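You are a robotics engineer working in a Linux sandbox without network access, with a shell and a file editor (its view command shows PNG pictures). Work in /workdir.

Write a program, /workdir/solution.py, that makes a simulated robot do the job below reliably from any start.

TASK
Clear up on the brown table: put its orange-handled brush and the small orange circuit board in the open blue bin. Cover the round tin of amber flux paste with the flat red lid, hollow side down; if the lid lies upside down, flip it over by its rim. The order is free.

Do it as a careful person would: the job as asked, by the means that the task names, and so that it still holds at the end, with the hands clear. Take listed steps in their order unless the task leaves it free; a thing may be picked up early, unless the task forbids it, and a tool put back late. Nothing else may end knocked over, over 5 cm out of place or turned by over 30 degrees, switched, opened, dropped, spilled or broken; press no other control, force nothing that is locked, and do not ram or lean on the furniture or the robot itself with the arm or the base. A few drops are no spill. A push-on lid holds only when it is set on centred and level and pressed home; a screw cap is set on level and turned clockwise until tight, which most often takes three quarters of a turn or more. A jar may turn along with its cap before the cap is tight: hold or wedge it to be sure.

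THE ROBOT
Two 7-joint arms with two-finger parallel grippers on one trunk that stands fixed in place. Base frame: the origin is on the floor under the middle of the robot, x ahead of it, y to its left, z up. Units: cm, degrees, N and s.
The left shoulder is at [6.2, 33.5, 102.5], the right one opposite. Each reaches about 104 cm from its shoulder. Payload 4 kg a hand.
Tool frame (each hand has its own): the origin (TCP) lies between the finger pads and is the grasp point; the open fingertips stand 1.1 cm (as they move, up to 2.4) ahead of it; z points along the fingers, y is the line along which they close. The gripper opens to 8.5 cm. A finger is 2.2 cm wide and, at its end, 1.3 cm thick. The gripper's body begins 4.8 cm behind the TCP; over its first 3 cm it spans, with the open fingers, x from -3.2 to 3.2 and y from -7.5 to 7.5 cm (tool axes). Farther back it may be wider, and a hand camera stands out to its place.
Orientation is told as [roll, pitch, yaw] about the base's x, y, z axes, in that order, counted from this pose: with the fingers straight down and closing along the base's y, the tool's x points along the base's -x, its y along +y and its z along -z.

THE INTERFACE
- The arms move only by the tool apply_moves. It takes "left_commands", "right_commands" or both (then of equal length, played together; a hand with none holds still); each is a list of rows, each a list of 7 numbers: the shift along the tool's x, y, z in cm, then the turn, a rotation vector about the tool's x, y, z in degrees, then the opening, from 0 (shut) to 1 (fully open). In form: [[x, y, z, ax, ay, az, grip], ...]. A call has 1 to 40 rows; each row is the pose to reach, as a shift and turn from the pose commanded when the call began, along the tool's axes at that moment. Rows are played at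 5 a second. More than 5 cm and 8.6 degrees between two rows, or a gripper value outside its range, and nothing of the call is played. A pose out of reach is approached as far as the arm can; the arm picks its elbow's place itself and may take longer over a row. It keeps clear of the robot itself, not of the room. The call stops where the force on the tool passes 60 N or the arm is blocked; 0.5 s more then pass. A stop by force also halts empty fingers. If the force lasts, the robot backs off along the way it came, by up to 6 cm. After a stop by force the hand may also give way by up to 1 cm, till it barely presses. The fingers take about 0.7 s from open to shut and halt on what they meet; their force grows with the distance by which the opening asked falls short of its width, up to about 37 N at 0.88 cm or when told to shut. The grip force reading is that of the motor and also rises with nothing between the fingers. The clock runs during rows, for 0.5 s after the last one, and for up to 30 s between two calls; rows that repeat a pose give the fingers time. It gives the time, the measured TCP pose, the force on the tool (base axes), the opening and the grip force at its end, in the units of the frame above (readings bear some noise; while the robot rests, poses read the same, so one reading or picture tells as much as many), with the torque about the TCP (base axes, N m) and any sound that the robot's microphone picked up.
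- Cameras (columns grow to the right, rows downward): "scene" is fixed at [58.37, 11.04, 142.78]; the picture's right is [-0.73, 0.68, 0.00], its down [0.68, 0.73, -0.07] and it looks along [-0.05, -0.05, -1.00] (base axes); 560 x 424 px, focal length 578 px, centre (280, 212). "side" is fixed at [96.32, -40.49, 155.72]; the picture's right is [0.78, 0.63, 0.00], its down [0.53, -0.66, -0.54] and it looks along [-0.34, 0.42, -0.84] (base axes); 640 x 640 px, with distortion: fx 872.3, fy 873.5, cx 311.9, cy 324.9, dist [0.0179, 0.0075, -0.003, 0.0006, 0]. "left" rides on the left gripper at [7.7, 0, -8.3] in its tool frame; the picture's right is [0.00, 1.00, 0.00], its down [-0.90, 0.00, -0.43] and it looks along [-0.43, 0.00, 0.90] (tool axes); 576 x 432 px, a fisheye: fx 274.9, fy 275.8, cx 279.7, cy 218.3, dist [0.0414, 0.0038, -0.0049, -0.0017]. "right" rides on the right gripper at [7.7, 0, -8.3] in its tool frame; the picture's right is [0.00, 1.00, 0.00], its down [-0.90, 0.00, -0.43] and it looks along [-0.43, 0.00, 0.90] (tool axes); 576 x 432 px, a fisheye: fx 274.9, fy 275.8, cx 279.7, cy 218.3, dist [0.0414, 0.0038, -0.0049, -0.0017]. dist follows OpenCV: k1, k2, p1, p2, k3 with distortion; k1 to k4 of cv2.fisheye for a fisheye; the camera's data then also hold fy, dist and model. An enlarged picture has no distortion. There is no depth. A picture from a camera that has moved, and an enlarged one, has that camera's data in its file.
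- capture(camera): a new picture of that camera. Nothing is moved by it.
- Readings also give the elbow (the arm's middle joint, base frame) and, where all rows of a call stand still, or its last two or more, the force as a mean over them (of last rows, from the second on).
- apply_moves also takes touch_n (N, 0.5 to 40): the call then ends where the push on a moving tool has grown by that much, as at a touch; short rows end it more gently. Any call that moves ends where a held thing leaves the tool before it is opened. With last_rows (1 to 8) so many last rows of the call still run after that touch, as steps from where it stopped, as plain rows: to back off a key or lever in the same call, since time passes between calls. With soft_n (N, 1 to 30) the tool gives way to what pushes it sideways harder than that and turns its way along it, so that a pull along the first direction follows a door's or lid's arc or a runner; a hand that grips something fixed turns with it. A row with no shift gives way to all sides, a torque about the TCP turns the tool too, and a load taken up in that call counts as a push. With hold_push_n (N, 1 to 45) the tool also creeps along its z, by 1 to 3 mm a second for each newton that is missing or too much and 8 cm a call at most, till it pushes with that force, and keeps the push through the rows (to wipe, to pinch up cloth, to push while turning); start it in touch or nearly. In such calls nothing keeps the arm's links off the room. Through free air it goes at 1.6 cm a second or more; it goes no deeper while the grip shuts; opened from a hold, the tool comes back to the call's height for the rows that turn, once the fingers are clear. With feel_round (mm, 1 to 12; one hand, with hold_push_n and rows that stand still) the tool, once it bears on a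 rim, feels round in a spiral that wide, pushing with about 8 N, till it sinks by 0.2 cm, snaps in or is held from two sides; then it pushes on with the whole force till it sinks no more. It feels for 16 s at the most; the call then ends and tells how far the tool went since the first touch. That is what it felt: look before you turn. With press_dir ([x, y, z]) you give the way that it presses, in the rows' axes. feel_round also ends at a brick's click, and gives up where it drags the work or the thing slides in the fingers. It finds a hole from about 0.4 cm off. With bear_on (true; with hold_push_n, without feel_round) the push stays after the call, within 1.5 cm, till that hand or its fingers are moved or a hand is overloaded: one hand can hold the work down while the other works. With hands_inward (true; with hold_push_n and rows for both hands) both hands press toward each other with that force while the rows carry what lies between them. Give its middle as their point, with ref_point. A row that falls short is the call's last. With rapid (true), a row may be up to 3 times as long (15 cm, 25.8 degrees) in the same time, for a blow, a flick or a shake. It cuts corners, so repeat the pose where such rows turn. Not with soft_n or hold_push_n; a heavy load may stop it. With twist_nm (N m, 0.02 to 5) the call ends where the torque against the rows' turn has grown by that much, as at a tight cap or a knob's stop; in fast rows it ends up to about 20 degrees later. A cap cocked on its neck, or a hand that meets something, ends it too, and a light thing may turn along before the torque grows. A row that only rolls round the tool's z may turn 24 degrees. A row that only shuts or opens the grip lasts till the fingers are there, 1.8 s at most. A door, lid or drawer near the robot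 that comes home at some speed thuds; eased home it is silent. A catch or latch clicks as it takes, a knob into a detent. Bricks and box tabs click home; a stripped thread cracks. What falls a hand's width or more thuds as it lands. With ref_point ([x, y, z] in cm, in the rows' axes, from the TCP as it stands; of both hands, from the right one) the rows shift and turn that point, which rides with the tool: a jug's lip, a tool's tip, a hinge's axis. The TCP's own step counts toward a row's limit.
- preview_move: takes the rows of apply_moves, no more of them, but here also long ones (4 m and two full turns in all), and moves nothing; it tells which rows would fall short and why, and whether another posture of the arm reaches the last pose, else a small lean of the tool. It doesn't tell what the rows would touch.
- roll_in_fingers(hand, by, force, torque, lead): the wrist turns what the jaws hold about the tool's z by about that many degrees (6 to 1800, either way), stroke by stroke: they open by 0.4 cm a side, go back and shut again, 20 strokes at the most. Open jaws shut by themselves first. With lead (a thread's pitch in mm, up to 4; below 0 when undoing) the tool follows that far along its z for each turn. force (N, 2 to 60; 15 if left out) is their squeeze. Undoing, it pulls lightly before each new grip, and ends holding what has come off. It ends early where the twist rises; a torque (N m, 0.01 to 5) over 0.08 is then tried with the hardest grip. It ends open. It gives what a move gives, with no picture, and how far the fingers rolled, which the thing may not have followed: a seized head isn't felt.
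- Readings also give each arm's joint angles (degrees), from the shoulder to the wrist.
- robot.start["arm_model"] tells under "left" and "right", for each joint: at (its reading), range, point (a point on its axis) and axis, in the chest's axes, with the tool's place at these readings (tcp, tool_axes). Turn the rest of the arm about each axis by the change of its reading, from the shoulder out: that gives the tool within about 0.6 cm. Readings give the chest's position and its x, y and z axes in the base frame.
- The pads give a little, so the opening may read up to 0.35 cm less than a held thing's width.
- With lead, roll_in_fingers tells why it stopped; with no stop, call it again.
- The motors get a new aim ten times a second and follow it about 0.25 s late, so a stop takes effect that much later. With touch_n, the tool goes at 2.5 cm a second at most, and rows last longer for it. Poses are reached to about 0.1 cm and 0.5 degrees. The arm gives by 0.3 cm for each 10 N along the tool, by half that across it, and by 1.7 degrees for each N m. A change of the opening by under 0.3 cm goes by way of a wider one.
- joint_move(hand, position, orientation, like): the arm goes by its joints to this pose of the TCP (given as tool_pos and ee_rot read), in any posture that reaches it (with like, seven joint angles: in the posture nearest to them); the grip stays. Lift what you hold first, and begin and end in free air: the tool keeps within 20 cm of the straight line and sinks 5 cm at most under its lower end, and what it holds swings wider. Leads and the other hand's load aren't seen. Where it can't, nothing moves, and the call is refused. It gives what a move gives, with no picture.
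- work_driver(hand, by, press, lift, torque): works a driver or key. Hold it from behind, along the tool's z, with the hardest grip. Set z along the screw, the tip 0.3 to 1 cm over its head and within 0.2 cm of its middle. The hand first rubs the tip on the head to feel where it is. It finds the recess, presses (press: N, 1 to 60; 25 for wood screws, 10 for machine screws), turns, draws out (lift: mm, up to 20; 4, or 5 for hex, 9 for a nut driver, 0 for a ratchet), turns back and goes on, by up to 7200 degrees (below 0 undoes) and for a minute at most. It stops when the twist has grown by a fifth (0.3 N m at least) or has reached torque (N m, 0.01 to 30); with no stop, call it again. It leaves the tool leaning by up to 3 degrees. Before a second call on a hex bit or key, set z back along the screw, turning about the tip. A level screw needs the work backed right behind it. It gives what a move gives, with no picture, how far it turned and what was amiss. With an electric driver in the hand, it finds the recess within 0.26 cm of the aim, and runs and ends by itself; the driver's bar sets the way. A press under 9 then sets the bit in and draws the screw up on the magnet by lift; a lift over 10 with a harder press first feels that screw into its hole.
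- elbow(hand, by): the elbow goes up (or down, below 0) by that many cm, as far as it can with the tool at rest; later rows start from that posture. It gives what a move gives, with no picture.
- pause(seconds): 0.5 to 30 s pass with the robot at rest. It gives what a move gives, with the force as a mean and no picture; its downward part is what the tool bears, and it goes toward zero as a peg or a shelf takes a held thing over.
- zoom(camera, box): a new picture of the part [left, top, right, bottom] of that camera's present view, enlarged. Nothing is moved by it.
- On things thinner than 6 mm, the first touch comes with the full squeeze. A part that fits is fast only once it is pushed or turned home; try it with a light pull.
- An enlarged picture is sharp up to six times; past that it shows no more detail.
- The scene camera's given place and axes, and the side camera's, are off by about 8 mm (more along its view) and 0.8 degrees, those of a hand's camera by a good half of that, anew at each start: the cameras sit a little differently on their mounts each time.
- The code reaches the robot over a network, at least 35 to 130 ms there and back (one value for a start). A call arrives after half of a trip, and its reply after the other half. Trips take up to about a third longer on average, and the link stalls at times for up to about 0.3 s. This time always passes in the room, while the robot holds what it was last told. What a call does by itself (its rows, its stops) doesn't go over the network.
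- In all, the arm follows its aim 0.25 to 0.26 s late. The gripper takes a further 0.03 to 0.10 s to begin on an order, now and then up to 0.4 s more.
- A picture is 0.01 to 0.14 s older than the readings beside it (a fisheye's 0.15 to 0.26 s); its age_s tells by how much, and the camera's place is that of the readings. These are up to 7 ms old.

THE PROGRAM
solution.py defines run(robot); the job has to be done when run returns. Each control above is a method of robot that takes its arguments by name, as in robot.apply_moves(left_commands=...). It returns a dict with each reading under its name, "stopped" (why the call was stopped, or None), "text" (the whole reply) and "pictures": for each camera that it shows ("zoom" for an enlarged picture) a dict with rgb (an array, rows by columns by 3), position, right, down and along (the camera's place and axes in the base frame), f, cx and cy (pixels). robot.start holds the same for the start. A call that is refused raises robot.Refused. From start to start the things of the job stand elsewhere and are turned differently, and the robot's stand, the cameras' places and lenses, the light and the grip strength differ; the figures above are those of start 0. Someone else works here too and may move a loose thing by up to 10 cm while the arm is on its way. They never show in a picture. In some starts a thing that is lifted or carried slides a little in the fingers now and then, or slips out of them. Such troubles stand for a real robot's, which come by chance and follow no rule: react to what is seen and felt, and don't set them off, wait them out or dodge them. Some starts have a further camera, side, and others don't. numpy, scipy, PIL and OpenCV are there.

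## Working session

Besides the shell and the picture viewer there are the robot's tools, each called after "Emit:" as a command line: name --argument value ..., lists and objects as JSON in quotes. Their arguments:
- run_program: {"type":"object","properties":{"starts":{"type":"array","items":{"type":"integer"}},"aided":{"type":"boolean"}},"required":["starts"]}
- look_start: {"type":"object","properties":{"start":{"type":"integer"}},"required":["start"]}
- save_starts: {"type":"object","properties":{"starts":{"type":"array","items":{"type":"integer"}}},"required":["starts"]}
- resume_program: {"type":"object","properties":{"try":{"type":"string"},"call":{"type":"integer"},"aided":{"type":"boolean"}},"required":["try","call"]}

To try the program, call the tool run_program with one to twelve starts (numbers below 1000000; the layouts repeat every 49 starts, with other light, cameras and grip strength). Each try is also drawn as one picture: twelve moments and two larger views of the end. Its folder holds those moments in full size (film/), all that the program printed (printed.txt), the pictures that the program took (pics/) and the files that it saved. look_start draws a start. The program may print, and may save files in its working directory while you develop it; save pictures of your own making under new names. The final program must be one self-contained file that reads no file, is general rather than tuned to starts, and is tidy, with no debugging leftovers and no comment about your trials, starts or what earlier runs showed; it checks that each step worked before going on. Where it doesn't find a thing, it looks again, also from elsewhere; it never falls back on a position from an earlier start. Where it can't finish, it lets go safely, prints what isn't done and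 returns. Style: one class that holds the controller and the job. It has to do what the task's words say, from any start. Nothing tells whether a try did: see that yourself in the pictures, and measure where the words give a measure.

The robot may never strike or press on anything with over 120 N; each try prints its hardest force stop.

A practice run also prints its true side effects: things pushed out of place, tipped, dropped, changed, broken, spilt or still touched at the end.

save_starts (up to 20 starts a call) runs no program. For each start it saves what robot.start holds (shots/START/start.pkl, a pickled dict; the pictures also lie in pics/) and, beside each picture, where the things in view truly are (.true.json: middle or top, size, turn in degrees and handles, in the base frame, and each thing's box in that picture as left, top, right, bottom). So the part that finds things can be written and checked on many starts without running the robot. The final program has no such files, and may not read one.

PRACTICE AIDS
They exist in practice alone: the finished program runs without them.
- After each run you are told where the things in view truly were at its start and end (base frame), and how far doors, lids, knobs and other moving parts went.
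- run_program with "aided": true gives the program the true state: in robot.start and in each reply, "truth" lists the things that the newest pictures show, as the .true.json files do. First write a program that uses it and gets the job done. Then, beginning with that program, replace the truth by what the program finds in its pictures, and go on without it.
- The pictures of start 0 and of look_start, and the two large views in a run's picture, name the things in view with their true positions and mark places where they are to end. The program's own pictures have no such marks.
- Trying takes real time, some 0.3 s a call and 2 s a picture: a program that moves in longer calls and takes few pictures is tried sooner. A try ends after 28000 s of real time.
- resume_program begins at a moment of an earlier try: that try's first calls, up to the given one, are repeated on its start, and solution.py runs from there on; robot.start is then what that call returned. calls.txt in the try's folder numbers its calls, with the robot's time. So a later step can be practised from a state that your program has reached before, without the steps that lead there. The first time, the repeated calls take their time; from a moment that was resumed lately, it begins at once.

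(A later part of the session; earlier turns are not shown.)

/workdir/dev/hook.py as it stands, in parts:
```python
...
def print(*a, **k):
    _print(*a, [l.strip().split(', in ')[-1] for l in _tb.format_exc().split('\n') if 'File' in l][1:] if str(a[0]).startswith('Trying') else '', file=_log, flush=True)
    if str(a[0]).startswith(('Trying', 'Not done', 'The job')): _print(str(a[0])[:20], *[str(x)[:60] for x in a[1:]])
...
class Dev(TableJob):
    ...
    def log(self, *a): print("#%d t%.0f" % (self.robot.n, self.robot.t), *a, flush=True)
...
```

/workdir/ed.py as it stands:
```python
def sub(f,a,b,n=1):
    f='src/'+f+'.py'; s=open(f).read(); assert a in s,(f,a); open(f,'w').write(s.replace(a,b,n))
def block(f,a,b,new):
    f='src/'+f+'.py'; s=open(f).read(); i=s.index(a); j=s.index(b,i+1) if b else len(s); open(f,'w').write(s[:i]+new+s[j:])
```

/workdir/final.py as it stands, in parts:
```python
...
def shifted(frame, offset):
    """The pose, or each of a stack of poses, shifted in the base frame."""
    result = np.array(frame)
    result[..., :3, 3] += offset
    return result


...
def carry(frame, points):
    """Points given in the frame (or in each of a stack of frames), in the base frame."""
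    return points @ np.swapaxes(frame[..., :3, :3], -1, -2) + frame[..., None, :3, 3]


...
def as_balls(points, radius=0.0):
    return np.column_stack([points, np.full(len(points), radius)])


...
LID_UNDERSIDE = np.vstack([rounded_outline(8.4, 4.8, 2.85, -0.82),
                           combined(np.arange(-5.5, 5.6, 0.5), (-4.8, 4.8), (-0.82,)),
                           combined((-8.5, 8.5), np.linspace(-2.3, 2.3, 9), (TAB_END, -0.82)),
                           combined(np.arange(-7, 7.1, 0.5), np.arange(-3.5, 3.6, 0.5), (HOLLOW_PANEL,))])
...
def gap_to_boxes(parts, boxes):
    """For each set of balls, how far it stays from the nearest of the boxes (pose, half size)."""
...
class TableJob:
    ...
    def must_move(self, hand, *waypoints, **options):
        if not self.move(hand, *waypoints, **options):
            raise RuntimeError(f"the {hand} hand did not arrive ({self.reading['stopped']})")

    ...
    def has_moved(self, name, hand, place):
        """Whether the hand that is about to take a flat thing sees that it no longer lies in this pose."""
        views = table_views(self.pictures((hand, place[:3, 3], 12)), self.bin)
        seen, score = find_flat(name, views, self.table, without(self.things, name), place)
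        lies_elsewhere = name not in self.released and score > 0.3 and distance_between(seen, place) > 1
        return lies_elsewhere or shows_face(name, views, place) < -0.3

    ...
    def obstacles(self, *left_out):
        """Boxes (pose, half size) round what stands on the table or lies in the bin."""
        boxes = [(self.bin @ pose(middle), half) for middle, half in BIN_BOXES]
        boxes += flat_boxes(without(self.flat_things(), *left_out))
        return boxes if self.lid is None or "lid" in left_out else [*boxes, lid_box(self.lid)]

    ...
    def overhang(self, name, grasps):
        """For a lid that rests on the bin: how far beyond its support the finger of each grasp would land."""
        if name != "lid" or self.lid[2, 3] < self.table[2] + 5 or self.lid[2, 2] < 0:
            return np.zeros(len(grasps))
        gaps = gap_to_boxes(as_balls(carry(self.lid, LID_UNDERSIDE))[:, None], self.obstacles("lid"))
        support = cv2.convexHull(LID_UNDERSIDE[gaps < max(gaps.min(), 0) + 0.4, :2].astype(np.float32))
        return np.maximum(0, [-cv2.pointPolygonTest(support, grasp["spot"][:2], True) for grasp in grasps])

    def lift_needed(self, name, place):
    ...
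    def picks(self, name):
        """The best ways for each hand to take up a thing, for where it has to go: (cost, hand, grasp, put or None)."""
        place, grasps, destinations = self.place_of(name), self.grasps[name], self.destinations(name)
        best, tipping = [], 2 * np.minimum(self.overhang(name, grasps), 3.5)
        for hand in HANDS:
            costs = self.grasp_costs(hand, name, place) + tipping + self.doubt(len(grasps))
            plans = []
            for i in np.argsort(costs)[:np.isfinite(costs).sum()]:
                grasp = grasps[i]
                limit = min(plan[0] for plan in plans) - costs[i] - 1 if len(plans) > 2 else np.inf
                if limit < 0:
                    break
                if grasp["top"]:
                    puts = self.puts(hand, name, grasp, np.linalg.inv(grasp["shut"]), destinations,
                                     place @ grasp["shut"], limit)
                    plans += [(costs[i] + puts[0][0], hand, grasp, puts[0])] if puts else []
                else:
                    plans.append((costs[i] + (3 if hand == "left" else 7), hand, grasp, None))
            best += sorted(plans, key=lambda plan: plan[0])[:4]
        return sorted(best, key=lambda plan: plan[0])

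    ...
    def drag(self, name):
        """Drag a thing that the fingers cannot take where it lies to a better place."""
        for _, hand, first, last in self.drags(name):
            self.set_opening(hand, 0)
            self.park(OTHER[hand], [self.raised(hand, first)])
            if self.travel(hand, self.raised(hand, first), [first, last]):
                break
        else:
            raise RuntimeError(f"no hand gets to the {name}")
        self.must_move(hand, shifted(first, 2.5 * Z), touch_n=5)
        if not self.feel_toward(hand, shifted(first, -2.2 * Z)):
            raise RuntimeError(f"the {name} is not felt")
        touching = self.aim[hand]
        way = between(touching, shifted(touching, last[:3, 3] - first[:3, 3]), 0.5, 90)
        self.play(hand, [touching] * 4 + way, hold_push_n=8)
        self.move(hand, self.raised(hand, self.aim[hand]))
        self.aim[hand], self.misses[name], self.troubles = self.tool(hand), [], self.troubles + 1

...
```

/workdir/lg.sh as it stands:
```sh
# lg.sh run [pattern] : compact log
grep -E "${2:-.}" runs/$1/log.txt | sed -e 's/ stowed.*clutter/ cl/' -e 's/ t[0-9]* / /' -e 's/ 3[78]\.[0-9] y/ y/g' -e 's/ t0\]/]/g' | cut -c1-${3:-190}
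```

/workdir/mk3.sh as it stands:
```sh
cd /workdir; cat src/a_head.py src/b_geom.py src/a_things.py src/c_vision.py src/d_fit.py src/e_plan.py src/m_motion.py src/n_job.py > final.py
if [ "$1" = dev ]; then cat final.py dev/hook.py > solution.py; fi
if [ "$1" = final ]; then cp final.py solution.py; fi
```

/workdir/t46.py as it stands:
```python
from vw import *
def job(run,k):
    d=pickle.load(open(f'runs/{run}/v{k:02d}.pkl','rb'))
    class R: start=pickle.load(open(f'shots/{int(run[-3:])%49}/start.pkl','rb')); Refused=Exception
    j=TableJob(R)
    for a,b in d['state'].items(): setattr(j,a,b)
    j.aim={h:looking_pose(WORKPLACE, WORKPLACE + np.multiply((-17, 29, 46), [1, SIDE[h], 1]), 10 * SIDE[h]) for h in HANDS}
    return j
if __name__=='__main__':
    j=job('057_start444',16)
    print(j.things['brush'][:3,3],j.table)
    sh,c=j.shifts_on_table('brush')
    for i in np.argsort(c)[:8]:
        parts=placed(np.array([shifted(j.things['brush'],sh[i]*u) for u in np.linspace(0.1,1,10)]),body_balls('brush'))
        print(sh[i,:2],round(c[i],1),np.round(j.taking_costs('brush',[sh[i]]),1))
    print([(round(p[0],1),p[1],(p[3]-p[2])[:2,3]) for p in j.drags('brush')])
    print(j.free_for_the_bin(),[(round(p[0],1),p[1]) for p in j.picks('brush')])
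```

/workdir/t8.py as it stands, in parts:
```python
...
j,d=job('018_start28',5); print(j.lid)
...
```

```bash
cd /workdir && cat > t55.py <<'EOF'
from t46 import *
import glob,re
seen=set()
for r in sorted(glob.glob('runs/0[56]*_start*'))[::-1]:
    try: L=open(r+'/log.txt').read().split('\n')
    except OSError: continue
    lay=int(r.split('start')[1])%49
    m=re.search(r'lid\[\S+ \S+ (\S+) y\S+ t(\d+)',L[0])
    if lay in seen or not m or float(m.group(1))<49.5 or int(m.group(2))>25 or 'fetch lid' not in ' '.join(L[:5]) or 'drag' in ' '.join(L[:4]): continue
    seen.add(lay); j=job(r[5:],4)
    if j.lid is None: continue
    gaps = gap_to_boxes(as_balls(carry(j.lid, LID_UNDERSIDE))[:, None], j.obstacles("lid"))
    sup = cv2.convexHull(LID_UNDERSIDE[gaps < max(gaps.min(), 0) + 0.4, :2].astype(np.float32))
    print(lay,m.group(2),[(round(float(p[0]),1),p[1][0],round(-cv2.pointPolygonTest(sup,p[2]["spot"][:2],True),1),round(float(p[2]['cost']),1),bool(p[3][2])) for p in j.picks('lid')[:2]])
EOF
python3 t55.py; cat > e19.py <<'EOF'
from ed import *
sub('n_job','''        """For a lid that rests on the bin: how far beyond its support the finger of each grasp would land."""
        if name != "lid" or self.lid[2, 3] < self.table[2] + 5 or self.lid[2, 2] < 0:
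            return np.zeros(len(grasps))
''','''        """For a lid on the bin: how far beyond its support (below 0: within it) each grasp's finger would land."""
        if name != "lid" or self.lid[2, 3] < self.table[2] + 5 or self.lid[2, 2] < 0:
            return np.full(len(grasps), -np.inf)
''')
sub('n_job','''        return np.maximum(0, [-cv2.pointPolygonTest(support, grasp["spot"][:2], True) for grasp in grasps])
''','''        return np.array([-cv2.pointPolygonTest(support, grasp["spot"][:2], True) for grasp in grasps])
''')
sub('n_job','''        best, tipping = [], 2 * np.minimum(self.overhang(name, grasps), 3.5)
''','''        best, overhang, level = [], self.overhang(name, grasps), place[2, 2] > 0.9
        tipping = 2 * np.clip(overhang, 0, 3.5) + 5 * level * np.clip(overhang + 0.8, 0, 1)
''')
sub('n_job','''        self.must_move(hand, shifted(first, 2.5 * Z), touch_n=5)
''','''        self.must_move(hand, shifted(first, 2.5 * Z), touch_n=5)
        if name != "lid" and self.has_moved(name, hand, self.things[name]):
            raise RuntimeError(f"the {name} has been moved")
''')
EOF
python3 e19.py && sh mk3.sh x && echo after && python3 t55.py; awk 'length>120' final.py
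```

```text
39 1 [(22.0, 'r', 0.3, 1.1, True), (22.0, 'r', 0.3, 1.1, True)]
1 1 [(4.2, 'l', -0.5, 1.5, True), (5.9, 'r', 0.5, 1.5, True)]
48 1 [(12.8, 'r', -1.5, 2.6, True), (18.9, 'l', 1.7, 1.6, True)]
47 10 [(11.0, 'r', 0.5, 1.1, True), (11.0, 'r', 0.5, 1.1, True)]
46 4 [(5.2, 'r', -0.8, 0.0, True), (5.2, 'r', -0.8, 0.0, True)]
27 5 [(9.4, 'r', -0.2, 0.8, True), (9.5, 'r', -0.6, 0.4, True)]
26 1 [(8.2, 'l', -1.9, 0.8, True), (8.6, 'r', -1.9, 0.0, True)]
19 1 [(8.0, 'r', -1.5, 2.0, True), (8.0, 'r', -1.5, 2.0, True)]
13 10 [(2.7, 'l', 0.4, 0.0, True), (2.7, 'l', 0.4, 0.0, True)]
6 5 [(2.0, 'l', -0.6, 0.4, True), (3.1, 'l', -0.6, 0.4, True)]
43 14 [(2.2, 'l', -0.3, 0.8, True), (8.1, 'l', -0.8, 0.4, True)]
34 11 [(6.6, 'l', -1.0, 0.4, True), (6.6, 'l', -1.0, 0.4, True)]
after
39 1 [(23.8, 'r', -0.5, 2.0, True), (24.3, 'r', -0.6, 1.5, True)]
1 1 [(5.9, 'l', -0.5, 1.5, True), (8.4, 'l', -0.5, 1.5, True)]
48 1 [(12.8, 'r', -1.5, 2.6, True), (23.9, 'l', 1.7, 1.6, True)]
47 10 [(11.3, 'l', -1.1, 2.3, True), (11.3, 'l', -1.1, 2.3, True)]
46 4 [(5.4, 'r', -0.8, 0.0, True), (5.4, 'r', -0.8, 0.0, True)]
27 5 [(10.3, 'r', -1.0, 0.0, True), (10.4, 'r', -1.0, 1.1, True)]
26 1 [(8.2, 'l', -1.9, 0.8, True), (8.6, 'r', -1.9, 0.0, True)]
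19 1 [(8.0, 'r', -1.5, 2.0, True), (8.0, 'r', -1.5, 2.0, True)]
13 10 [(3.9, 'l', -1.1, 0.4, True), (5.0, 'r', -1.1, 0.4, True)]
6 5 [(2.4, 'l', -1.0, 0.0, True), (4.1, 'r', -1.0, 0.0, True)]
43 14 [(3.0, 'l', -0.8, 1.5, True), (6.3, 'l', -1.1, 1.5, True)]
34 11 [(6.6, 'l', -1.0, 0.4, True), (6.6, 'l', -1.0, 0.4, True)]
```

```bash
cd /workdir && ls -d runs/*start419* runs/*start444*; grep -l ' drag ' runs/0[456]*/log.txt | tr '\n' ' '; for f in $(ls -d runs/*start419*); do echo "== $f"; grep -E 'survey|drag ' $f/log.txt 2>/dev/null | cut -c1-150 | head -4; done; grep -E 'survey|drag ' runs/057_start444/log.txt | cut -c1-120
```

```text
runs/051_start419
runs/052_start419
runs/053_start419
runs/054_start419
runs/057_start444
runs/058_start444
runs/059_start444
runs/041_start333/log.txt runs/053_start419/log.txt runs/054_start419/log.txt runs/057_start444/log.txt runs/058_start455/log.txt runs/059_start459/log.txt runs/065_start529/log.txt runs/065_start578/log.txt runs/065_start676/log.txt == runs/051_start419
== runs/052_start419
#21 t20 survey v3 bin[64.7 8.6 38.0 y108 t0](e0.00,0.01) lid[59.2 7.6 51.9 y90 t5](e-0.05,-0.01,0.12 t4) board[55.2 -12.4 38.0 y1 t0](e0.05,0.05) brus
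#65 t91 survey v10 bi lid[67.6 -16.2 39.7 y89 t4](e0.01,0.17,0.12 t2) bo br stowed [] clutter 94 
#101 t161 survey v15 bi li bo stowed ['brush'] clutter 88 
#139 t233 survey v20 bi li stowed ['brush', 'board'] clutter 106 
== runs/053_start419
#7 t234 survey v2 bin[64.7 8.6 38.1 y108 t0] lid[67.5 -16.2 39.7 y89 t4] board[60.4 -4.1 38.1 y12 t0] stowed ['brush'] clutter 107 
#7 t234 drag board ['22.2 r [60.4 -4.9 41.9 y180 t162] to [-5.2 -3. ]', '22.2 r [60.4 -4.9 41.9 y180 t162] to [-3.9  -2.25]'] 
#25 t277 survey v4 bi li board[55.0 -7.0 38.1 y12 t0] stowed ['brush'] clutter 104 
#64 t348 survey v9 bi li stowed ['brush', 'board'] clutter 113 
== runs/054_start419
#7 t312 survey v2 bin[64.7 8.6 38.1 y108 t0] lid[67.5 -16.2 39.7 y89 t5] board[69.6 -2.5 38.1 y13 t0] stowed ['brush'] clutter 110 
#7 t312 drag board ['49.3 r [69.3 -3.2 41.9 y-166 t162] to [-2.95 -0.52]', '49.8 r [69.3 -3.2 41.9 y-166 t162] to [-3.  0.]'] 
#25 t352 survey v4 bi li board[67.2 -2.9 38.1 y14 t0] stowed ['brush'] clutter 109 
#25 t352 drag board ['42.7 r [64.8 -4.0 41.9 y-166 t162] to [-11.28  -4.1 ]', '48.2 r [66.6 -3.9 42.0 y-169 t150] to [-2.95 -0.52]'] 
#21 t21 survey v3 bin[67.1 21.4 38.0 y82 t0](e-0.04,0.00) lid[63.5 18.5 46.4 y80 t56](e-0.02,-0.04,-0.10 t55) board[59.1
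#66 t102 survey v10 bi lid[69.3 -1.9 40.0 y119 t3](e-0.04,-0.01,0.17 t0) bo br stowed [] clutter 112 
#104 t183 survey v15 bi li br stowed ['board'] clutter 115 
#104 t183 drag brush ['23.8 l [54.3 2.9 41.6 y-120 t175] to [-5.2  3. ]', '23.8 l [54.3 2.9 41.6 y-120 t175] to [-4.6   
#120 t223 survey v17 bi li brush[49.0 5.7 38.1 y17 t0](e0.05,0.05) stowed ['board'] clutter 116 
#157 t291 survey v22 bi li stowed ['board', 'brush'] clutter 115 
```

```bash
cd /workdir && for r in 053 054; do echo == $r; tail -n 14 runs/${r}_start419/solution.py | cut -c1-170; head -2 runs/${r}_start419/calls.txt | cut -c1-100; wc -l < runs/${r}_start419/calls.txt; tail -n1 runs/${r}_start419/log.txt; done; awk '{if(($2>218&&$2<236)||($2>298&&$2<313))print $1,$2,$4}' runs/051_start419/calls.txt | tr '\n' ';'
```

```text
== 053
        self.log("hand_over"); super().hand_over()
def run(robot):
    t0 = _tm.process_time(); j = Dev(_Spy(robot)); j.work(); j.log("end cpu %.0f" % (_tm.process_time() - t0))

def run(robot):
    import base64
    state,arm,lens,chest=_pk.loads(base64.b64decode("gASVHRkAAAAAAAAofZQojAV0YWJsZZSMFm51bXB5Ll9jb3JlLm11bHRpYXJyYXmUjAxfcmVjb25zdHJ1Y3SUk5SMBW51bXB5lIwHbmRhcnJheZSTlEsAh
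    spy=_Spy(robot); spy.start={**chest,**robot.start,"arm_model":arm,"pictures":lens}
    j=Dev(spy)
    for a,b in state.items(): setattr(j,a,b)
    j.calibrated=True; j.stowed=without(j.stowed,'board'); j.released={'board':None}; j.troubles=1; j.load=None; j.things={}
    if j.load: j.opening[j.load["hand"]]=j.load["grasp"]["squeeze"]
    if False: j.troubles=j.load["troubles"]+3; globals()["MOST_STEPS"]=0
    j.work()
1 0.7 s preview_move
2 2.5 s apply_moves
194
The job is done. 
== 054
        self.log("hand_over"); super().hand_over()
def run(robot):
    t0 = _tm.process_time(); j = Dev(_Spy(robot)); j.work(); j.log("end cpu %.0f" % (_tm.process_time() - t0))

def run(robot):
    import base64
    state,arm,lens,chest=_pk.loads(base64.b64decode("gASVHRkAAAAAAAAofZQojAV0YWJsZZSMFm51bXB5Ll9jb3JlLm11bHRpYXJyYXmUjAxfcmVjb25zdHJ1Y3SUk5SMBW51bXB5lIwHbmRhcnJheZSTlEsAh
    spy=_Spy(robot); spy.start={**chest,**robot.start,"arm_model":arm,"pictures":lens}
    j=Dev(spy)
    for a,b in state.items(): setattr(j,a,b)
    j.calibrated=True; j.stowed=without(j.stowed,'board'); j.released={'board':None}; j.troubles=1; j.load=None; j.things={}
    if j.load: j.opening[j.load["hand"]]=j.load["grasp"]["squeeze"]
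    if False: j.troubles=j.load["troubles"]+3; globals()["MOST_STEPS"]=0
    j.work()
1 0.7 s preview_move
2 2.5 s apply_moves
274
The job is done. 
126 221.9 apply_moves;127 222.7 apply_moves;128 223.8 pause;129 223.8 zoom;130 224.0 zoom;131 224.2 preview_move;132 227.0 apply_moves;133 228.1 pause;134 228.1 zoom;135 235.9 apply_moves;163 300.3 apply_moves;164 301.4 pause;165 301.5 zoom;166 301.6 zoom;167 301.8 preview_move;168 304.6 apply_moves;169 305.7 pause;170 305.8 zoom;171 308.2 preview_move;172 311.0 apply_moves;173 312.1 pause;174 312.1 zoom;175 312.3 zoom;176 312.5 preview_move;
```

```bash
cd /workdir && for r in 053 054; do diff <(awk '{print $1,$2,$4}' runs/051_start419/calls.txt) <(awk '{print $1,$2,$4}' runs/${r}_start419/calls.txt) | head -2; grep -o '^#[0-9]*' runs/${r}_start419/log.txt | tail -1; done; sh mk3.sh dev; tail -n 11 runs/054_start419/solution.py >> solution.py; tail -n 12 solution.py | cut -c1-60 | head -3
```

```text
8c8
< 8 5.9 preview_move
#64
128,388c128,274
< 128 223.8 pause
#108
    t0 = _tm.process_time(); j = Dev(_Spy(robot)); j.work();

def run(robot):
```

Emit:
resume_program --try "051_start419" --call 163

```text
start 419: the program ran to its end; ended at 556 s after 130 calls; force stops 0; side effects: none; picture: runs/066_start419/film.png
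truly, at the start (base frame, cm): flat brush middle [49.1, -7.3, 38.5], turned 16.0 degrees; parts bin middle [64.7, 8.6, 44.2], turned 108.0 degrees; audio board middle [55.1, -12.5, 38.7], turned -89.0 degrees; lid middle [59.2, 7.6, 51.8], turned -90.0 degrees; tin of flux paste middle [67.5, -16.3, 38.8], turned 12.0 degrees; piece of sleeving middle [44.7, -15.4, 38.3]; brass lug middle [49.5, -11.2, 38.1], turned -89.0 degrees; screw middle [42.2, -7.3, 38.3], turned -170.0 degrees
truly, at the end (base frame, cm): flat brush middle [64.6, 8.7, 38.9], turned 17.0 degrees; parts bin middle [64.7, 8.6, 44.2], turned 108.0 degrees; audio board middle [66.2, 8.4, 40.2], turned -102.0 degrees; lid middle [67.5, -16.4, 39.6], turned -90.0 degrees; tin of flux paste middle [67.5, -16.3, 38.8], turned 12.0 degrees; piece of sleeving middle [44.7, -15.4, 38.3]; brass lug middle [49.2, -11.2, 38.1], turned -89.0 degrees; screw middle [42.2, -7.3, 38.3], turned -170.0 degrees
truly, parts that move: fan rotor turns from 0 (shut) to 360 (open) degrees: -0 at the start, -0 to -0 on the way, -0 at the end; fan head turns from 0 (shut) to 25 (open) degrees: -0 at the start, -0 to -0 on the way, -0 at the end
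Trying again: the board has been moved
Trying again: the board has left the fingers
Trying again: the board has left the fingers
The job is done.
```

```bash
cd /workdir; grep -E 'survey|drag|close|Trying|fetch' runs/066_start419/log.txt | sed -E 's/ stowed.*//' | cut -c1-190
```

```text
#7 t311 survey v2 bin[64.7 8.6 38.1 y109 t0] lid[67.5 -16.3 39.7 y89 t4] board[69.6 -2.5 38.1 y13 t0]
#7 t311 drag board ['49.1 r [69.3 -3.2 41.9 y-166 t162] to [-2.95 -0.52]', '49.5 r [69.3 -3.2 41.9 y-166 t162] to [-4.43 -0.78]'] 
#15 t331 close v3 board False score 0.73 d 0.14 orange 0.40   
#17 t342   dragged False [ 0.82  0.38 -0.16] [1.5, 0.5, 8.3] 
#27 t352 survey v5 bi li board[67.2 -2.8 38.1 y14 t0]
#27 t352 drag board ['39.5 r [66.8 -3.4 41.9 y-166 t162] to [-11.28  -4.1 ]', '46.8 l [64.2 -3.8 42.0 y-150 t150] to [-11.28  -4.1 ]'] 
#35 t369 close v6 board False score 0.64 d 0.10 orange 0.33   
#37 t384   dragged False [ 1.04  0.55 -0.12] [2.3, 1.1, 12.1] 
#47 t394 survey v8 bi li board[56.2 -6.5 38.1 y12 t0]
#47 t394 fetch board ['14.9 l T', '15.7 r T', '15.9 l T'] 
#58 t423 close v10 board True score 0.76 d 3.03 orange -0.00   
Trying again: the board has been moved ['begin_next', 'begin_next', 'fetch', 'fetch']
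#70 t446 survey v12 bi li board[56.0 -9.4 38.1 y13 t0]
#70 t446 fetch board ['13.1 r T', '13.2 r T', '14.6 l T'] 
#81 t469 close v14 board False score 0.93 d 0.14 orange 0.59   
Trying again: the board has left the fingers ['begin_next', 'begin_next', 'fetch', 'fetch', 'lift_out', 'must_move', 'must_move', 'move', 'play', 'play', 'lose_load']
#97 t492 survey v16 bi li bo
#97 t492 fetch board ['13.8 l T', '14.1 l T', '14.6 r T'] 
#108 t517 close v18 board False score 0.88 d 0.10 orange 0.59   
Trying again: the board has left the fingers ['deliver', 'travel', 'travel', 'move', 'play', 'play', 'lose_load']
#128 t548 survey v20 bi li
```

```bash
cd /workdir && sh mk3.sh final && cp solution.py solution_067.py && cp -r src src_067 && md5sum solution.py && awk 'length>120' solution.py | wc -l && grep -cE 'truth|open\(|pickle|imwrite|debug|TODO' solution.py; tail -n 4 solution.py
```

```text
fbf1b216923cb3bc0450ab9a526c46ed  solution.py
0
0


def run(robot):
    TableJob(robot).work()
```

Emit:
run_program --starts '[543,544,545,546,547,548,552,556,558,565,566,774]'

```text
start 543: the program ran to its end; ended at 348 s after 186 calls; force stops 0; side effects: none; picture: runs/067_start543/film.png
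truly, at the start (base frame, cm): flat brush middle [54.1, -2.3, 38.5], turned 16.0 degrees; parts bin middle [73.5, 12.5, 44.2], turned 0.0 degrees; audio board middle [53.8, 11.5, 38.7], turned 137.0 degrees; lid middle [56.4, 12.3, 39.8], turned -92.0 degrees; tin of flux paste middle [77.8, -7.2, 38.8], turned -19.0 degrees; piece of sleeving middle [49.7, -10.4, 38.3]; brass lug middle [54.5, -6.2, 38.1], turned -89.0 degrees; screw middle [47.2, -2.4, 38.3], turned -170.0 degrees
truly, at the end (base frame, cm): flat brush middle [74.5, 12.6, 38.9], turned 91.0 degrees; parts bin middle [73.5, 12.5, 44.2], turned 0.0 degrees; audio board middle [73.4, 12.7, 40.1], turned -150.0 degrees; lid middle [77.7, -7.3, 39.6], turned 174.0 degrees; tin of flux paste middle [77.8, -7.2, 38.8], turned -19.0 degrees; piece of sleeving middle [49.7, -10.4, 38.3]; brass lug middle [54.5, -6.2, 38.1], turned -89.0 degrees; screw middle [47.2, -2.4, 38.3], turned -170.0 degrees
truly, parts that move: fan rotor turns from 0 (shut) to 360 (open) degrees: -0 at the start, -0 to -0 on the way, -0 at the end; fan head turns from 0 (shut) to 25 (open) degrees: -0 at the start, -0 to -0 on the way, -0 at the end
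Trying again: the brush has been moved
The job is done.

start 544: the program ran to its end; ended at 294 s after 165 calls; force stops 0; side effects: none; picture: runs/067_start544/film.png
truly, at the start (base frame, cm): flat brush middle [54.1, 2.7, 38.5], turned 16.0 degrees; parts bin middle [73.5, 17.5, 44.2], turned 0.0 degrees; audio board middle [55.6, 21.3, 38.7], turned -18.0 degrees; lid middle [56.1, 17.5, 39.5], turned -89.0 degrees; tin of flux paste middle [77.9, -4.6, 38.8], turned -13.0 degrees; piece of sleeving middle [49.7, -5.4, 38.3]; long screwdriver middle [68.7, 62.0, 35.9], turned 6.0 degrees; brass lug middle [54.5, -1.2, 38.1], turned -89.0 degrees
truly, at the end (base frame, cm): flat brush middle [73.4, 17.6, 38.9], turned -60.0 degrees; parts bin middle [73.5, 17.5, 44.2], turned 0.0 degrees; audio board middle [73.7, 14.4, 40.2], turned 45.0 degrees; lid middle [77.9, -4.9, 39.6], turned 97.0 degrees; tin of flux paste middle [77.9, -4.6, 38.8], turned -13.0 degrees; piece of sleeving middle [49.7, -5.4, 38.3]; fan rotor middle [61.3, -38.0, 39.4], turned to -0.0 degrees (shut 0.0, open 360.0); brass lug middle [54.5, -1.2, 38.1], turned -89.0 degrees
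truly, parts that move: fan rotor turns from 0 (shut) to 360 (open) degrees: -0 at the start, -0 to -0 on the way, -0 at the end; fan head turns from 0 (shut) to 25 (open) degrees: -0 at the start, -0 to -0 on the way, -0 at the end
The job is done.

start 545: the program ran to its end; ended at 237 s after 138 calls; force stops 0; side effects: none; picture: runs/067_start545/film.png
truly, at the start (base frame, cm): flat brush middle [49.1, -2.3, 38.5], turned 16.0 degrees; parts bin middle [64.3, 13.7, 44.2], turned 107.0 degrees; audio board middle [55.1, -7.5, 38.7], turned -89.0 degrees; lid middle [59.0, 12.7, 51.8], turned -90.0 degrees; tin of flux paste middle [68.9, -4.9, 38.8], turned -74.0 degrees; piece of sleeving middle [44.7, -10.4, 38.3]; brass lug middle [49.5, -6.2, 38.1], turned -89.0 degrees; screw middle [42.2, -2.4, 38.3], turned -170.0 degrees
truly, at the end (base frame, cm): flat brush middle [64.2, 13.5, 38.9], turned 17.0 degrees; parts bin middle [64.3, 13.7, 44.2], turned 107.0 degrees; audio board middle [64.5, 12.9, 40.1], turned -163.0 degrees; lid middle [69.0, -5.1, 39.8], turned -101.0 degrees; tin of flux paste middle [68.9, -4.9, 38.8], turned -74.0 degrees; piece of sleeving middle [44.7, -10.4, 38.3]; brass lug middle [49.5, -6.2, 38.1], turned -89.0 degrees; fan rotor middle [56.3, -43.0, 39.4], turned to -0.0 degrees (shut 0.0, open 360.0); screw middle [42.2, -2.4, 38.3], turned -170.0 degrees
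truly, parts that move: fan rotor turns from 0 (shut) to 360 (open) degrees: -0 at the start, -0 to -0 on the way, -0 at the end; fan head turns from 0 (shut) to 25 (open) degrees: -0 at the start, -0 to -0 on the way, -0 at the end
The job is done.

start 546: the program ran to its end; ended at 582 s after 329 calls; force stops 0; side effects: none; picture: runs/067_start546/film.png
truly, at the start (base frame, cm): flat brush middle [54.1, -7.3, 38.5], turned 16.0 degrees; parts bin middle [74.6, 9.3, 44.2], turned 169.0 degrees; audio board middle [77.8, -18.8, 38.7], turned 82.0 degrees; lid middle [54.5, 7.3, 39.9], turned -112.0 degrees; tin of flux paste middle [55.8, 1.9, 38.8], turned -29.0 degrees; piece of sleeving middle [49.7, -15.4, 38.3]
truly, at the end (base frame, cm): flat brush middle [74.9, 9.7, 38.9], turned -86.0 degrees; parts bin middle [74.5, 9.3, 44.2], turned 169.0 degrees; audio board middle [75.2, 7.8, 39.5], turned -66.0 degrees; lid middle [55.7, 1.6, 39.8], turned 108.0 degrees; tin of flux paste middle [55.8, 1.9, 38.8], turned -30.0 degrees; piece of sleeving middle [49.7, -15.4, 38.3]; brass lug middle [54.5, -11.2, 38.1], turned -89.0 degrees; screw middle [47.2, -7.4, 38.3], turned -170.0 degrees
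truly, parts that move: fan rotor turns from 0 (shut) to 360 (open) degrees: -0 at the start, -0 to -0 on the way, -0 at the end; fan head turns from 0 (shut) to 25 (open) degrees: -0 at the start, -0 to -0 on the way, -0 at the end
Trying again: the brush has been moved
Trying again: the brush has left the fingers
Trying again: the board has left the fingers
Trying again: the board has left the fingers
Trying again: the lid has left the fingers
The job is done.

start 547: the program ran to its end; ended at 289 s after 171 calls; force stops 0; side effects: none; picture: runs/067_start547/film.png
truly, at the start (base frame, cm): flat brush middle [49.1, -7.3, 38.5], turned 16.0 degrees; parts bin middle [69.8, 9.0, 44.2], turned -170.0 degrees; audio board middle [55.1, -12.5, 38.7], turned -89.0 degrees; lid middle [49.9, 10.0, 39.8], turned -74.0 degrees; tin of flux paste middle [53.3, 4.6, 38.8], turned -53.0 degrees; piece of sleeving middle [44.7, -15.4, 38.3]; brass lug middle [49.5, -11.2, 38.1], turned -89.0 degrees; fan rotor middle [56.3, -48.0, 39.4], turned to -0.0 degrees (shut 0.0, open 360.0)
truly, at the end (base frame, cm): flat brush middle [70.7, 9.5, 38.9], turned -65.0 degrees; parts bin middle [69.8, 9.0, 44.2], turned -170.0 degrees; audio board middle [69.3, 12.1, 40.1], turned -140.0 degrees; lid middle [53.1, 4.7, 39.8], turned 59.0 degrees; tin of flux paste middle [53.3, 4.6, 38.8], turned -53.0 degrees; piece of sleeving middle [44.7, -15.4, 38.3]; brass lug middle [49.5, -11.2, 38.1], turned -89.0 degrees; screw middle [42.2, -7.4, 38.3], turned -170.0 degrees
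truly, parts that move: fan rotor turns from 0 (shut) to 360 (open) degrees: -0 at the start, -0 to -0 on the way, -0 at the end; fan head turns from 0 (shut) to 25 (open) degrees: -0 at the start, -0 to -0 on the way, -0 at the end
The job is done.

start 548: the program ran to its end; ended at 282 s after 160 calls; force stops 0; side effects: none; picture: runs/067_start548/film.png
truly, at the start (base frame, cm): flat brush middle [49.1, -2.3, 38.5], turned 16.0 degrees; parts bin middle [64.7, 16.7, 44.2], turned -99.0 degrees; audio board middle [39.5, 11.6, 38.7], turned 147.0 degrees; lid middle [58.4, 13.5, 46.7], turned -99.0 degrees; tin of flux paste middle [70.1, -4.7, 38.8], turned -111.0 degrees; piece of sleeving middle [44.7, -10.4, 38.3]; brass lug middle [49.5, -6.2, 38.1], turned -89.0 degrees; screw middle [42.2, -2.4, 38.3], turned -170.0 degrees; fan rotor middle [56.3, -43.0, 39.4], turned to -0.0 degrees (shut 0.0, open 360.0)
truly, at the end (base frame, cm): flat brush middle [63.2, 17.0, 38.9], turned -9.0 degrees; parts bin middle [64.7, 16.7, 44.2], turned -99.0 degrees; audio board middle [61.7, 16.3, 40.1], turned 172.0 degrees; lid middle [69.4, -4.2, 39.8], turned 125.0 degrees; tin of flux paste middle [70.1, -4.7, 38.8], turned -111.0 degrees; piece of sleeving middle [44.7, -10.4, 38.3]; brass lug middle [49.5, -6.2, 38.1], turned -89.0 degrees; fan rotor middle [56.3, -43.0, 39.4], turned to -0.0 degrees (shut 0.0, open 360.0)
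truly, parts that move: fan rotor turns from 0 (shut) to 360 (open) degrees: -0 at the start, -0 to -0 on the way, -0 at the end
Trying again: the brush has left the fingers
Trying again: the board has left the fingers
The job is done.

start 552: the program ran to its end; ended at 269 s after 148 calls; force stops 0; side effects: none; picture: runs/067_start552/film.png
truly, at the start (base frame, cm): flat brush middle [49.1, -2.3, 38.5], turned 16.0 degrees; parts bin middle [52.0, 17.6, 44.2], turned -104.0 degrees; audio board middle [55.1, -7.5, 38.7], turned -89.0 degrees; lid middle [59.6, 12.2, 51.2], turned -93.0 degrees; tin of flux paste middle [70.0, -5.1, 38.8], turned -126.0 degrees; brass lug middle [49.5, -6.2, 38.1], turned -89.0 degrees; piece of sleeving middle [44.7, -10.4, 38.3]; fan rotor middle [56.3, -43.0, 39.4], turned to -0.0 degrees (shut 0.0, open 360.0)
truly, at the end (base frame, cm): flat brush middle [51.9, 18.4, 38.9], turned 2.0 degrees; parts bin middle [52.0, 17.6, 44.2], turned -104.0 degrees; audio board middle [49.0, 18.0, 40.1], turned -74.0 degrees; lid middle [70.2, -5.1, 39.8], turned -119.0 degrees; tin of flux paste middle [70.0, -5.1, 38.8], turned -126.0 degrees; piece of sleeving middle [44.7, -10.4, 38.3]; brass lug middle [49.5, -6.2, 38.1], turned -89.0 degrees; fan rotor middle [56.3, -43.0, 39.4], turned to -0.0 degrees (shut 0.0, open 360.0)
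truly, parts that move: fan rotor turns from 0 (shut) to 360 (open) degrees: -0 at the start, -0 to -0 on the way, -0 at the end; fan head turns from 0 (shut) to 25 (open) degrees: -0 at the start, -0 to -0 on the way, -0 at the end; small pliers handle turns from 0 (shut) to 30 (open) degrees: 0 at the start, 0 to 0 on the way, 0 at the end
The job is done.

start 556: the program ran to its end; ended at 247 s after 139 calls; force stops 0; side effects: none; picture: runs/067_start556/film.png
truly, at the start (base frame, cm): flat brush middle [49.1, -2.3, 38.5], turned 16.0 degrees; parts bin middle [65.6, 15.3, 44.2], turned -92.0 degrees; audio board middle [45.6, 12.2, 38.7], turned 67.0 degrees; lid middle [59.4, 13.0, 46.1], turned -92.0 degrees; tin of flux paste middle [71.9, -10.6, 38.8], turned -94.0 degrees; piece of sleeving middle [44.7, -10.4, 38.3]; brass lug middle [49.5, -6.2, 38.1], turned -89.0 degrees; screw middle [42.2, -2.4, 38.3], turned -170.0 degrees
truly, at the end (base frame, cm): flat brush middle [65.4, 15.1, 38.9], turned -1.0 degrees; parts bin middle [65.6, 15.2, 44.2], turned -91.0 degrees; audio board middle [62.5, 15.3, 40.1], turned 59.0 degrees; lid middle [72.0, -10.5, 39.6], turned 150.0 degrees; tin of flux paste middle [71.9, -10.6, 38.8], turned -94.0 degrees; piece of sleeving middle [44.7, -10.4, 38.3]; brass lug middle [49.5, -6.2, 38.1], turned -89.0 degrees; fan rotor middle [56.3, -43.0, 39.4], turned to -0.0 degrees (shut 0.0, open 360.0); screw middle [42.2, -2.4, 38.3], turned -170.0 degrees
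truly, parts that move: fan rotor turns from 0 (shut) to 360 (open) degrees: -0 at the start, -0 to -0 on the way, -0 at the end; fan head turns from 0 (shut) to 25 (open) degrees: -0 at the start, -0 to -0 on the way, -0 at the end
The job is done.

start 558: the program ran to its end; ended at 326 s after 169 calls; force stops 0; side effects: none; picture: runs/067_start558/film.png
truly, at the start (base frame, cm): flat brush middle [49.1, -2.3, 38.5], turned 16.0 degrees; parts bin middle [64.7, 12.4, 44.2], turned 89.0 degrees; audio board middle [55.1, -7.5, 38.7], turned -89.0 degrees; lid middle [59.3, 12.5, 51.3], turned -90.0 degrees; tin of flux paste middle [72.8, -7.7, 38.8], turned 88.0 degrees; piece of sleeving middle [44.7, -10.4, 38.3]; fan rotor middle [56.3, -43.0, 39.4], turned to -0.0 degrees (shut 0.0, open 360.0); brass lug middle [49.5, -6.2, 38.1], turned -89.0 degrees; screw middle [42.2, -2.3, 38.3], turned -170.0 degrees
truly, at the end (base frame, cm): flat brush middle [64.7, 13.5, 38.9], turned 14.0 degrees; parts bin middle [64.7, 12.4, 44.2], turned 89.0 degrees; audio board middle [63.1, 12.5, 40.1], turned -61.0 degrees; lid middle [72.9, -7.8, 39.8], turned -90.0 degrees; tin of flux paste middle [72.8, -7.7, 38.8], turned 88.0 degrees; piece of sleeving middle [44.7, -10.4, 38.3]; brass lug middle [49.5, -6.2, 38.1], turned -89.0 degrees; fan rotor middle [56.3, -43.0, 39.4], turned to -0.0 degrees (shut 0.0, open 360.0); screw middle [42.2, -2.3, 38.3], turned -170.0 degrees
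truly, parts that move: fan rotor turns from 0 (shut) to 360 (open) degrees: -0 at the start, -0 to -0 on the way, -0 at the end; fan head turns from 0 (shut) to 25 (open) degrees: -0 at the start, -0 to -0 on the way, -0 at the end
Trying again: the brush has been moved
The job is done.

start 565: the program ran to its end; ended at 267 s after 150 calls; force stops 0; side effects: none; picture: runs/067_start565/film.png
truly, at the start (base frame, cm): flat brush middle [49.1, -2.3, 38.5], turned 16.0 degrees; parts bin middle [66.4, 14.7, 44.2], turned 88.0 degrees; audio board middle [55.1, -7.5, 38.7], turned -89.0 degrees; lid middle [59.3, 12.5, 51.3], turned -90.0 degrees; tin of flux paste middle [69.6, -11.3, 38.8], turned -70.0 degrees; screw middle [42.2, -2.3, 38.3], turned -170.0 degrees; piece of sleeving middle [44.7, -10.4, 38.3]; brass lug middle [49.5, -6.2, 38.1], turned -89.0 degrees
truly, at the end (base frame, cm): flat brush middle [66.3, 15.6, 38.9], turned 13.0 degrees; parts bin middle [66.4, 14.7, 44.2], turned 88.0 degrees; audio board middle [69.5, 14.4, 40.2], turned -60.0 degrees; lid middle [69.7, -11.5, 39.6], turned -117.0 degrees; tin of flux paste middle [69.6, -11.3, 38.8], turned -70.0 degrees; piece of sleeving middle [44.7, -10.4, 38.3]; brass lug middle [49.4, -6.2, 38.1], turned -89.0 degrees; fan rotor middle [56.3, -43.0, 39.4], turned to -0.0 degrees (shut 0.0, open 360.0)
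truly, parts that move: fan rotor turns from 0 (shut) to 360 (open) degrees: -0 at the start, -0 to -0 on the way, -0 at the end; fan head turns from 0 (shut) to 25 (open) degrees: -0 at the start, -0 to -0 on the way, -0 at the end
The job is done.

start 566: the program ran to its end; ended at 306 s after 177 calls; force stops 0; side effects: none; picture: runs/067_start566/film.png
truly, at the start (base frame, cm): flat brush middle [49.1, -7.3, 38.5], turned 16.0 degrees; parts bin middle [64.7, 8.6, 44.2], turned 108.0 degrees; audio board middle [55.1, -12.5, 38.7], turned -89.0 degrees; lid middle [59.2, 7.6, 51.8], turned -90.0 degrees; tin of flux paste middle [67.5, -16.3, 38.8], turned 12.0 degrees; piece of sleeving middle [44.7, -15.4, 38.3]; brass lug middle [49.5, -11.2, 38.1], turned -89.0 degrees; screw middle [42.2, -7.3, 38.3], turned -170.0 degrees; fan rotor middle [56.3, -48.0, 39.4], turned to -0.0 degrees (shut 0.0, open 360.0)
truly, at the end (base frame, cm): flat brush middle [64.9, 7.7, 38.9], turned 3.0 degrees; parts bin middle [64.7, 8.6, 44.2], turned 108.0 degrees; audio board middle [65.9, 9.0, 40.1], turned -29.0 degrees; lid middle [67.7, -16.5, 39.6], turned -84.0 degrees; tin of flux paste middle [67.5, -16.3, 38.8], turned 12.0 degrees; piece of sleeving middle [44.7, -15.4, 38.3]; brass lug middle [49.5, -11.2, 38.1], turned -89.0 degrees; screw middle [42.2, -7.3, 38.3], turned -170.0 degrees
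truly, parts that move: fan rotor turns from 0 (shut) to 360 (open) degrees: -0 at the start, -0 to -0 on the way, -0 at the end; fan head turns from 0 (shut) to 25 (open) degrees: -0 at the start, -0 to -0 on the way, -0 at the end
Trying again: the lid has left the fingers
The job is done.

start 774: the program ran to its end; ended at 299 s after 163 calls; force stops 0; side effects: none; picture: runs/067_start774/film.png
truly, at the start (base frame, cm): flat brush middle [49.1, -2.3, 38.5], turned 16.0 degrees; parts bin middle [53.0, 14.8, 44.2], turned -68.0 degrees; audio board middle [70.1, -4.2, 38.7], turned 79.0 degrees; lid middle [59.3, 12.5, 51.3], turned -90.0 degrees; tin of flux paste middle [68.4, -13.1, 38.8], turned 1.0 degrees; piece of sleeving middle [44.7, -10.4, 38.3]; brass lug middle [49.5, -6.2, 38.1], turned -89.0 degrees
truly, at the end (base frame, cm): flat brush middle [52.9, 14.6, 38.9], turned 22.0 degrees; parts bin middle [53.0, 14.8, 44.2], turned -68.0 degrees; audio board middle [48.9, 12.9, 40.0], turned 23.0 degrees; lid middle [68.7, -13.2, 39.8], turned -172.0 degrees; tin of flux paste middle [68.4, -13.1, 38.8], turned 1.0 degrees; piece of sleeving middle [44.7, -10.4, 38.3]; brass lug middle [49.5, -6.2, 38.1], turned -89.0 degrees; fan rotor middle [56.3, -43.0, 39.4], turned to -0.0 degrees (shut 0.0, open 360.0); screw middle [42.2, -2.4, 38.3], turned -170.0 degrees
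truly, parts that move: fan rotor turns from 0 (shut) to 360 (open) degrees: -0 at the start, -0 to -0 on the way, -0 at the end; fan head turns from 0 (shut) to 25 (open) degrees: -0 at the start, -0 to -0 on the way, -0 at the end
The job is done.
```

```bash
cd /workdir && md5sum solution.py solution_067.py runs/067_start774/solution.py && cat > ends.py <<'EOF'
from PIL import Image, ImageDraw
import glob,sys
rs=sorted(glob.glob('runs/%s_start*'%sys.argv[1]))
W,H=400,330
out=Image.new('RGB',(W*4,H*((len(rs)+3)//4)))
for i,r in enumerate(rs):
    f=sorted(glob.glob(r+'/film/*'))
    im=Image.open(f[-1]).convert('RGB'); w,h=im.size
    im=im.crop((int(w*.2),int(h*.15),int(w*.92),h)).resize((W,H),Image.LANCZOS)
    ImageDraw.Draw(im).text((5,5),r.split('start')[1],fill=(255,255,0))
    out.paste(im,(i%4*W,i//4*H))
out.save('v1.png')
EOF
python3 ends.py 067
```

```text
fbf1b216923cb3bc0450ab9a526c46ed  solution.py
fbf1b216923cb3bc0450ab9a526c46ed  solution_067.py
fbf1b216923cb3bc0450ab9a526c46ed  runs/067_start774/solution.py
```

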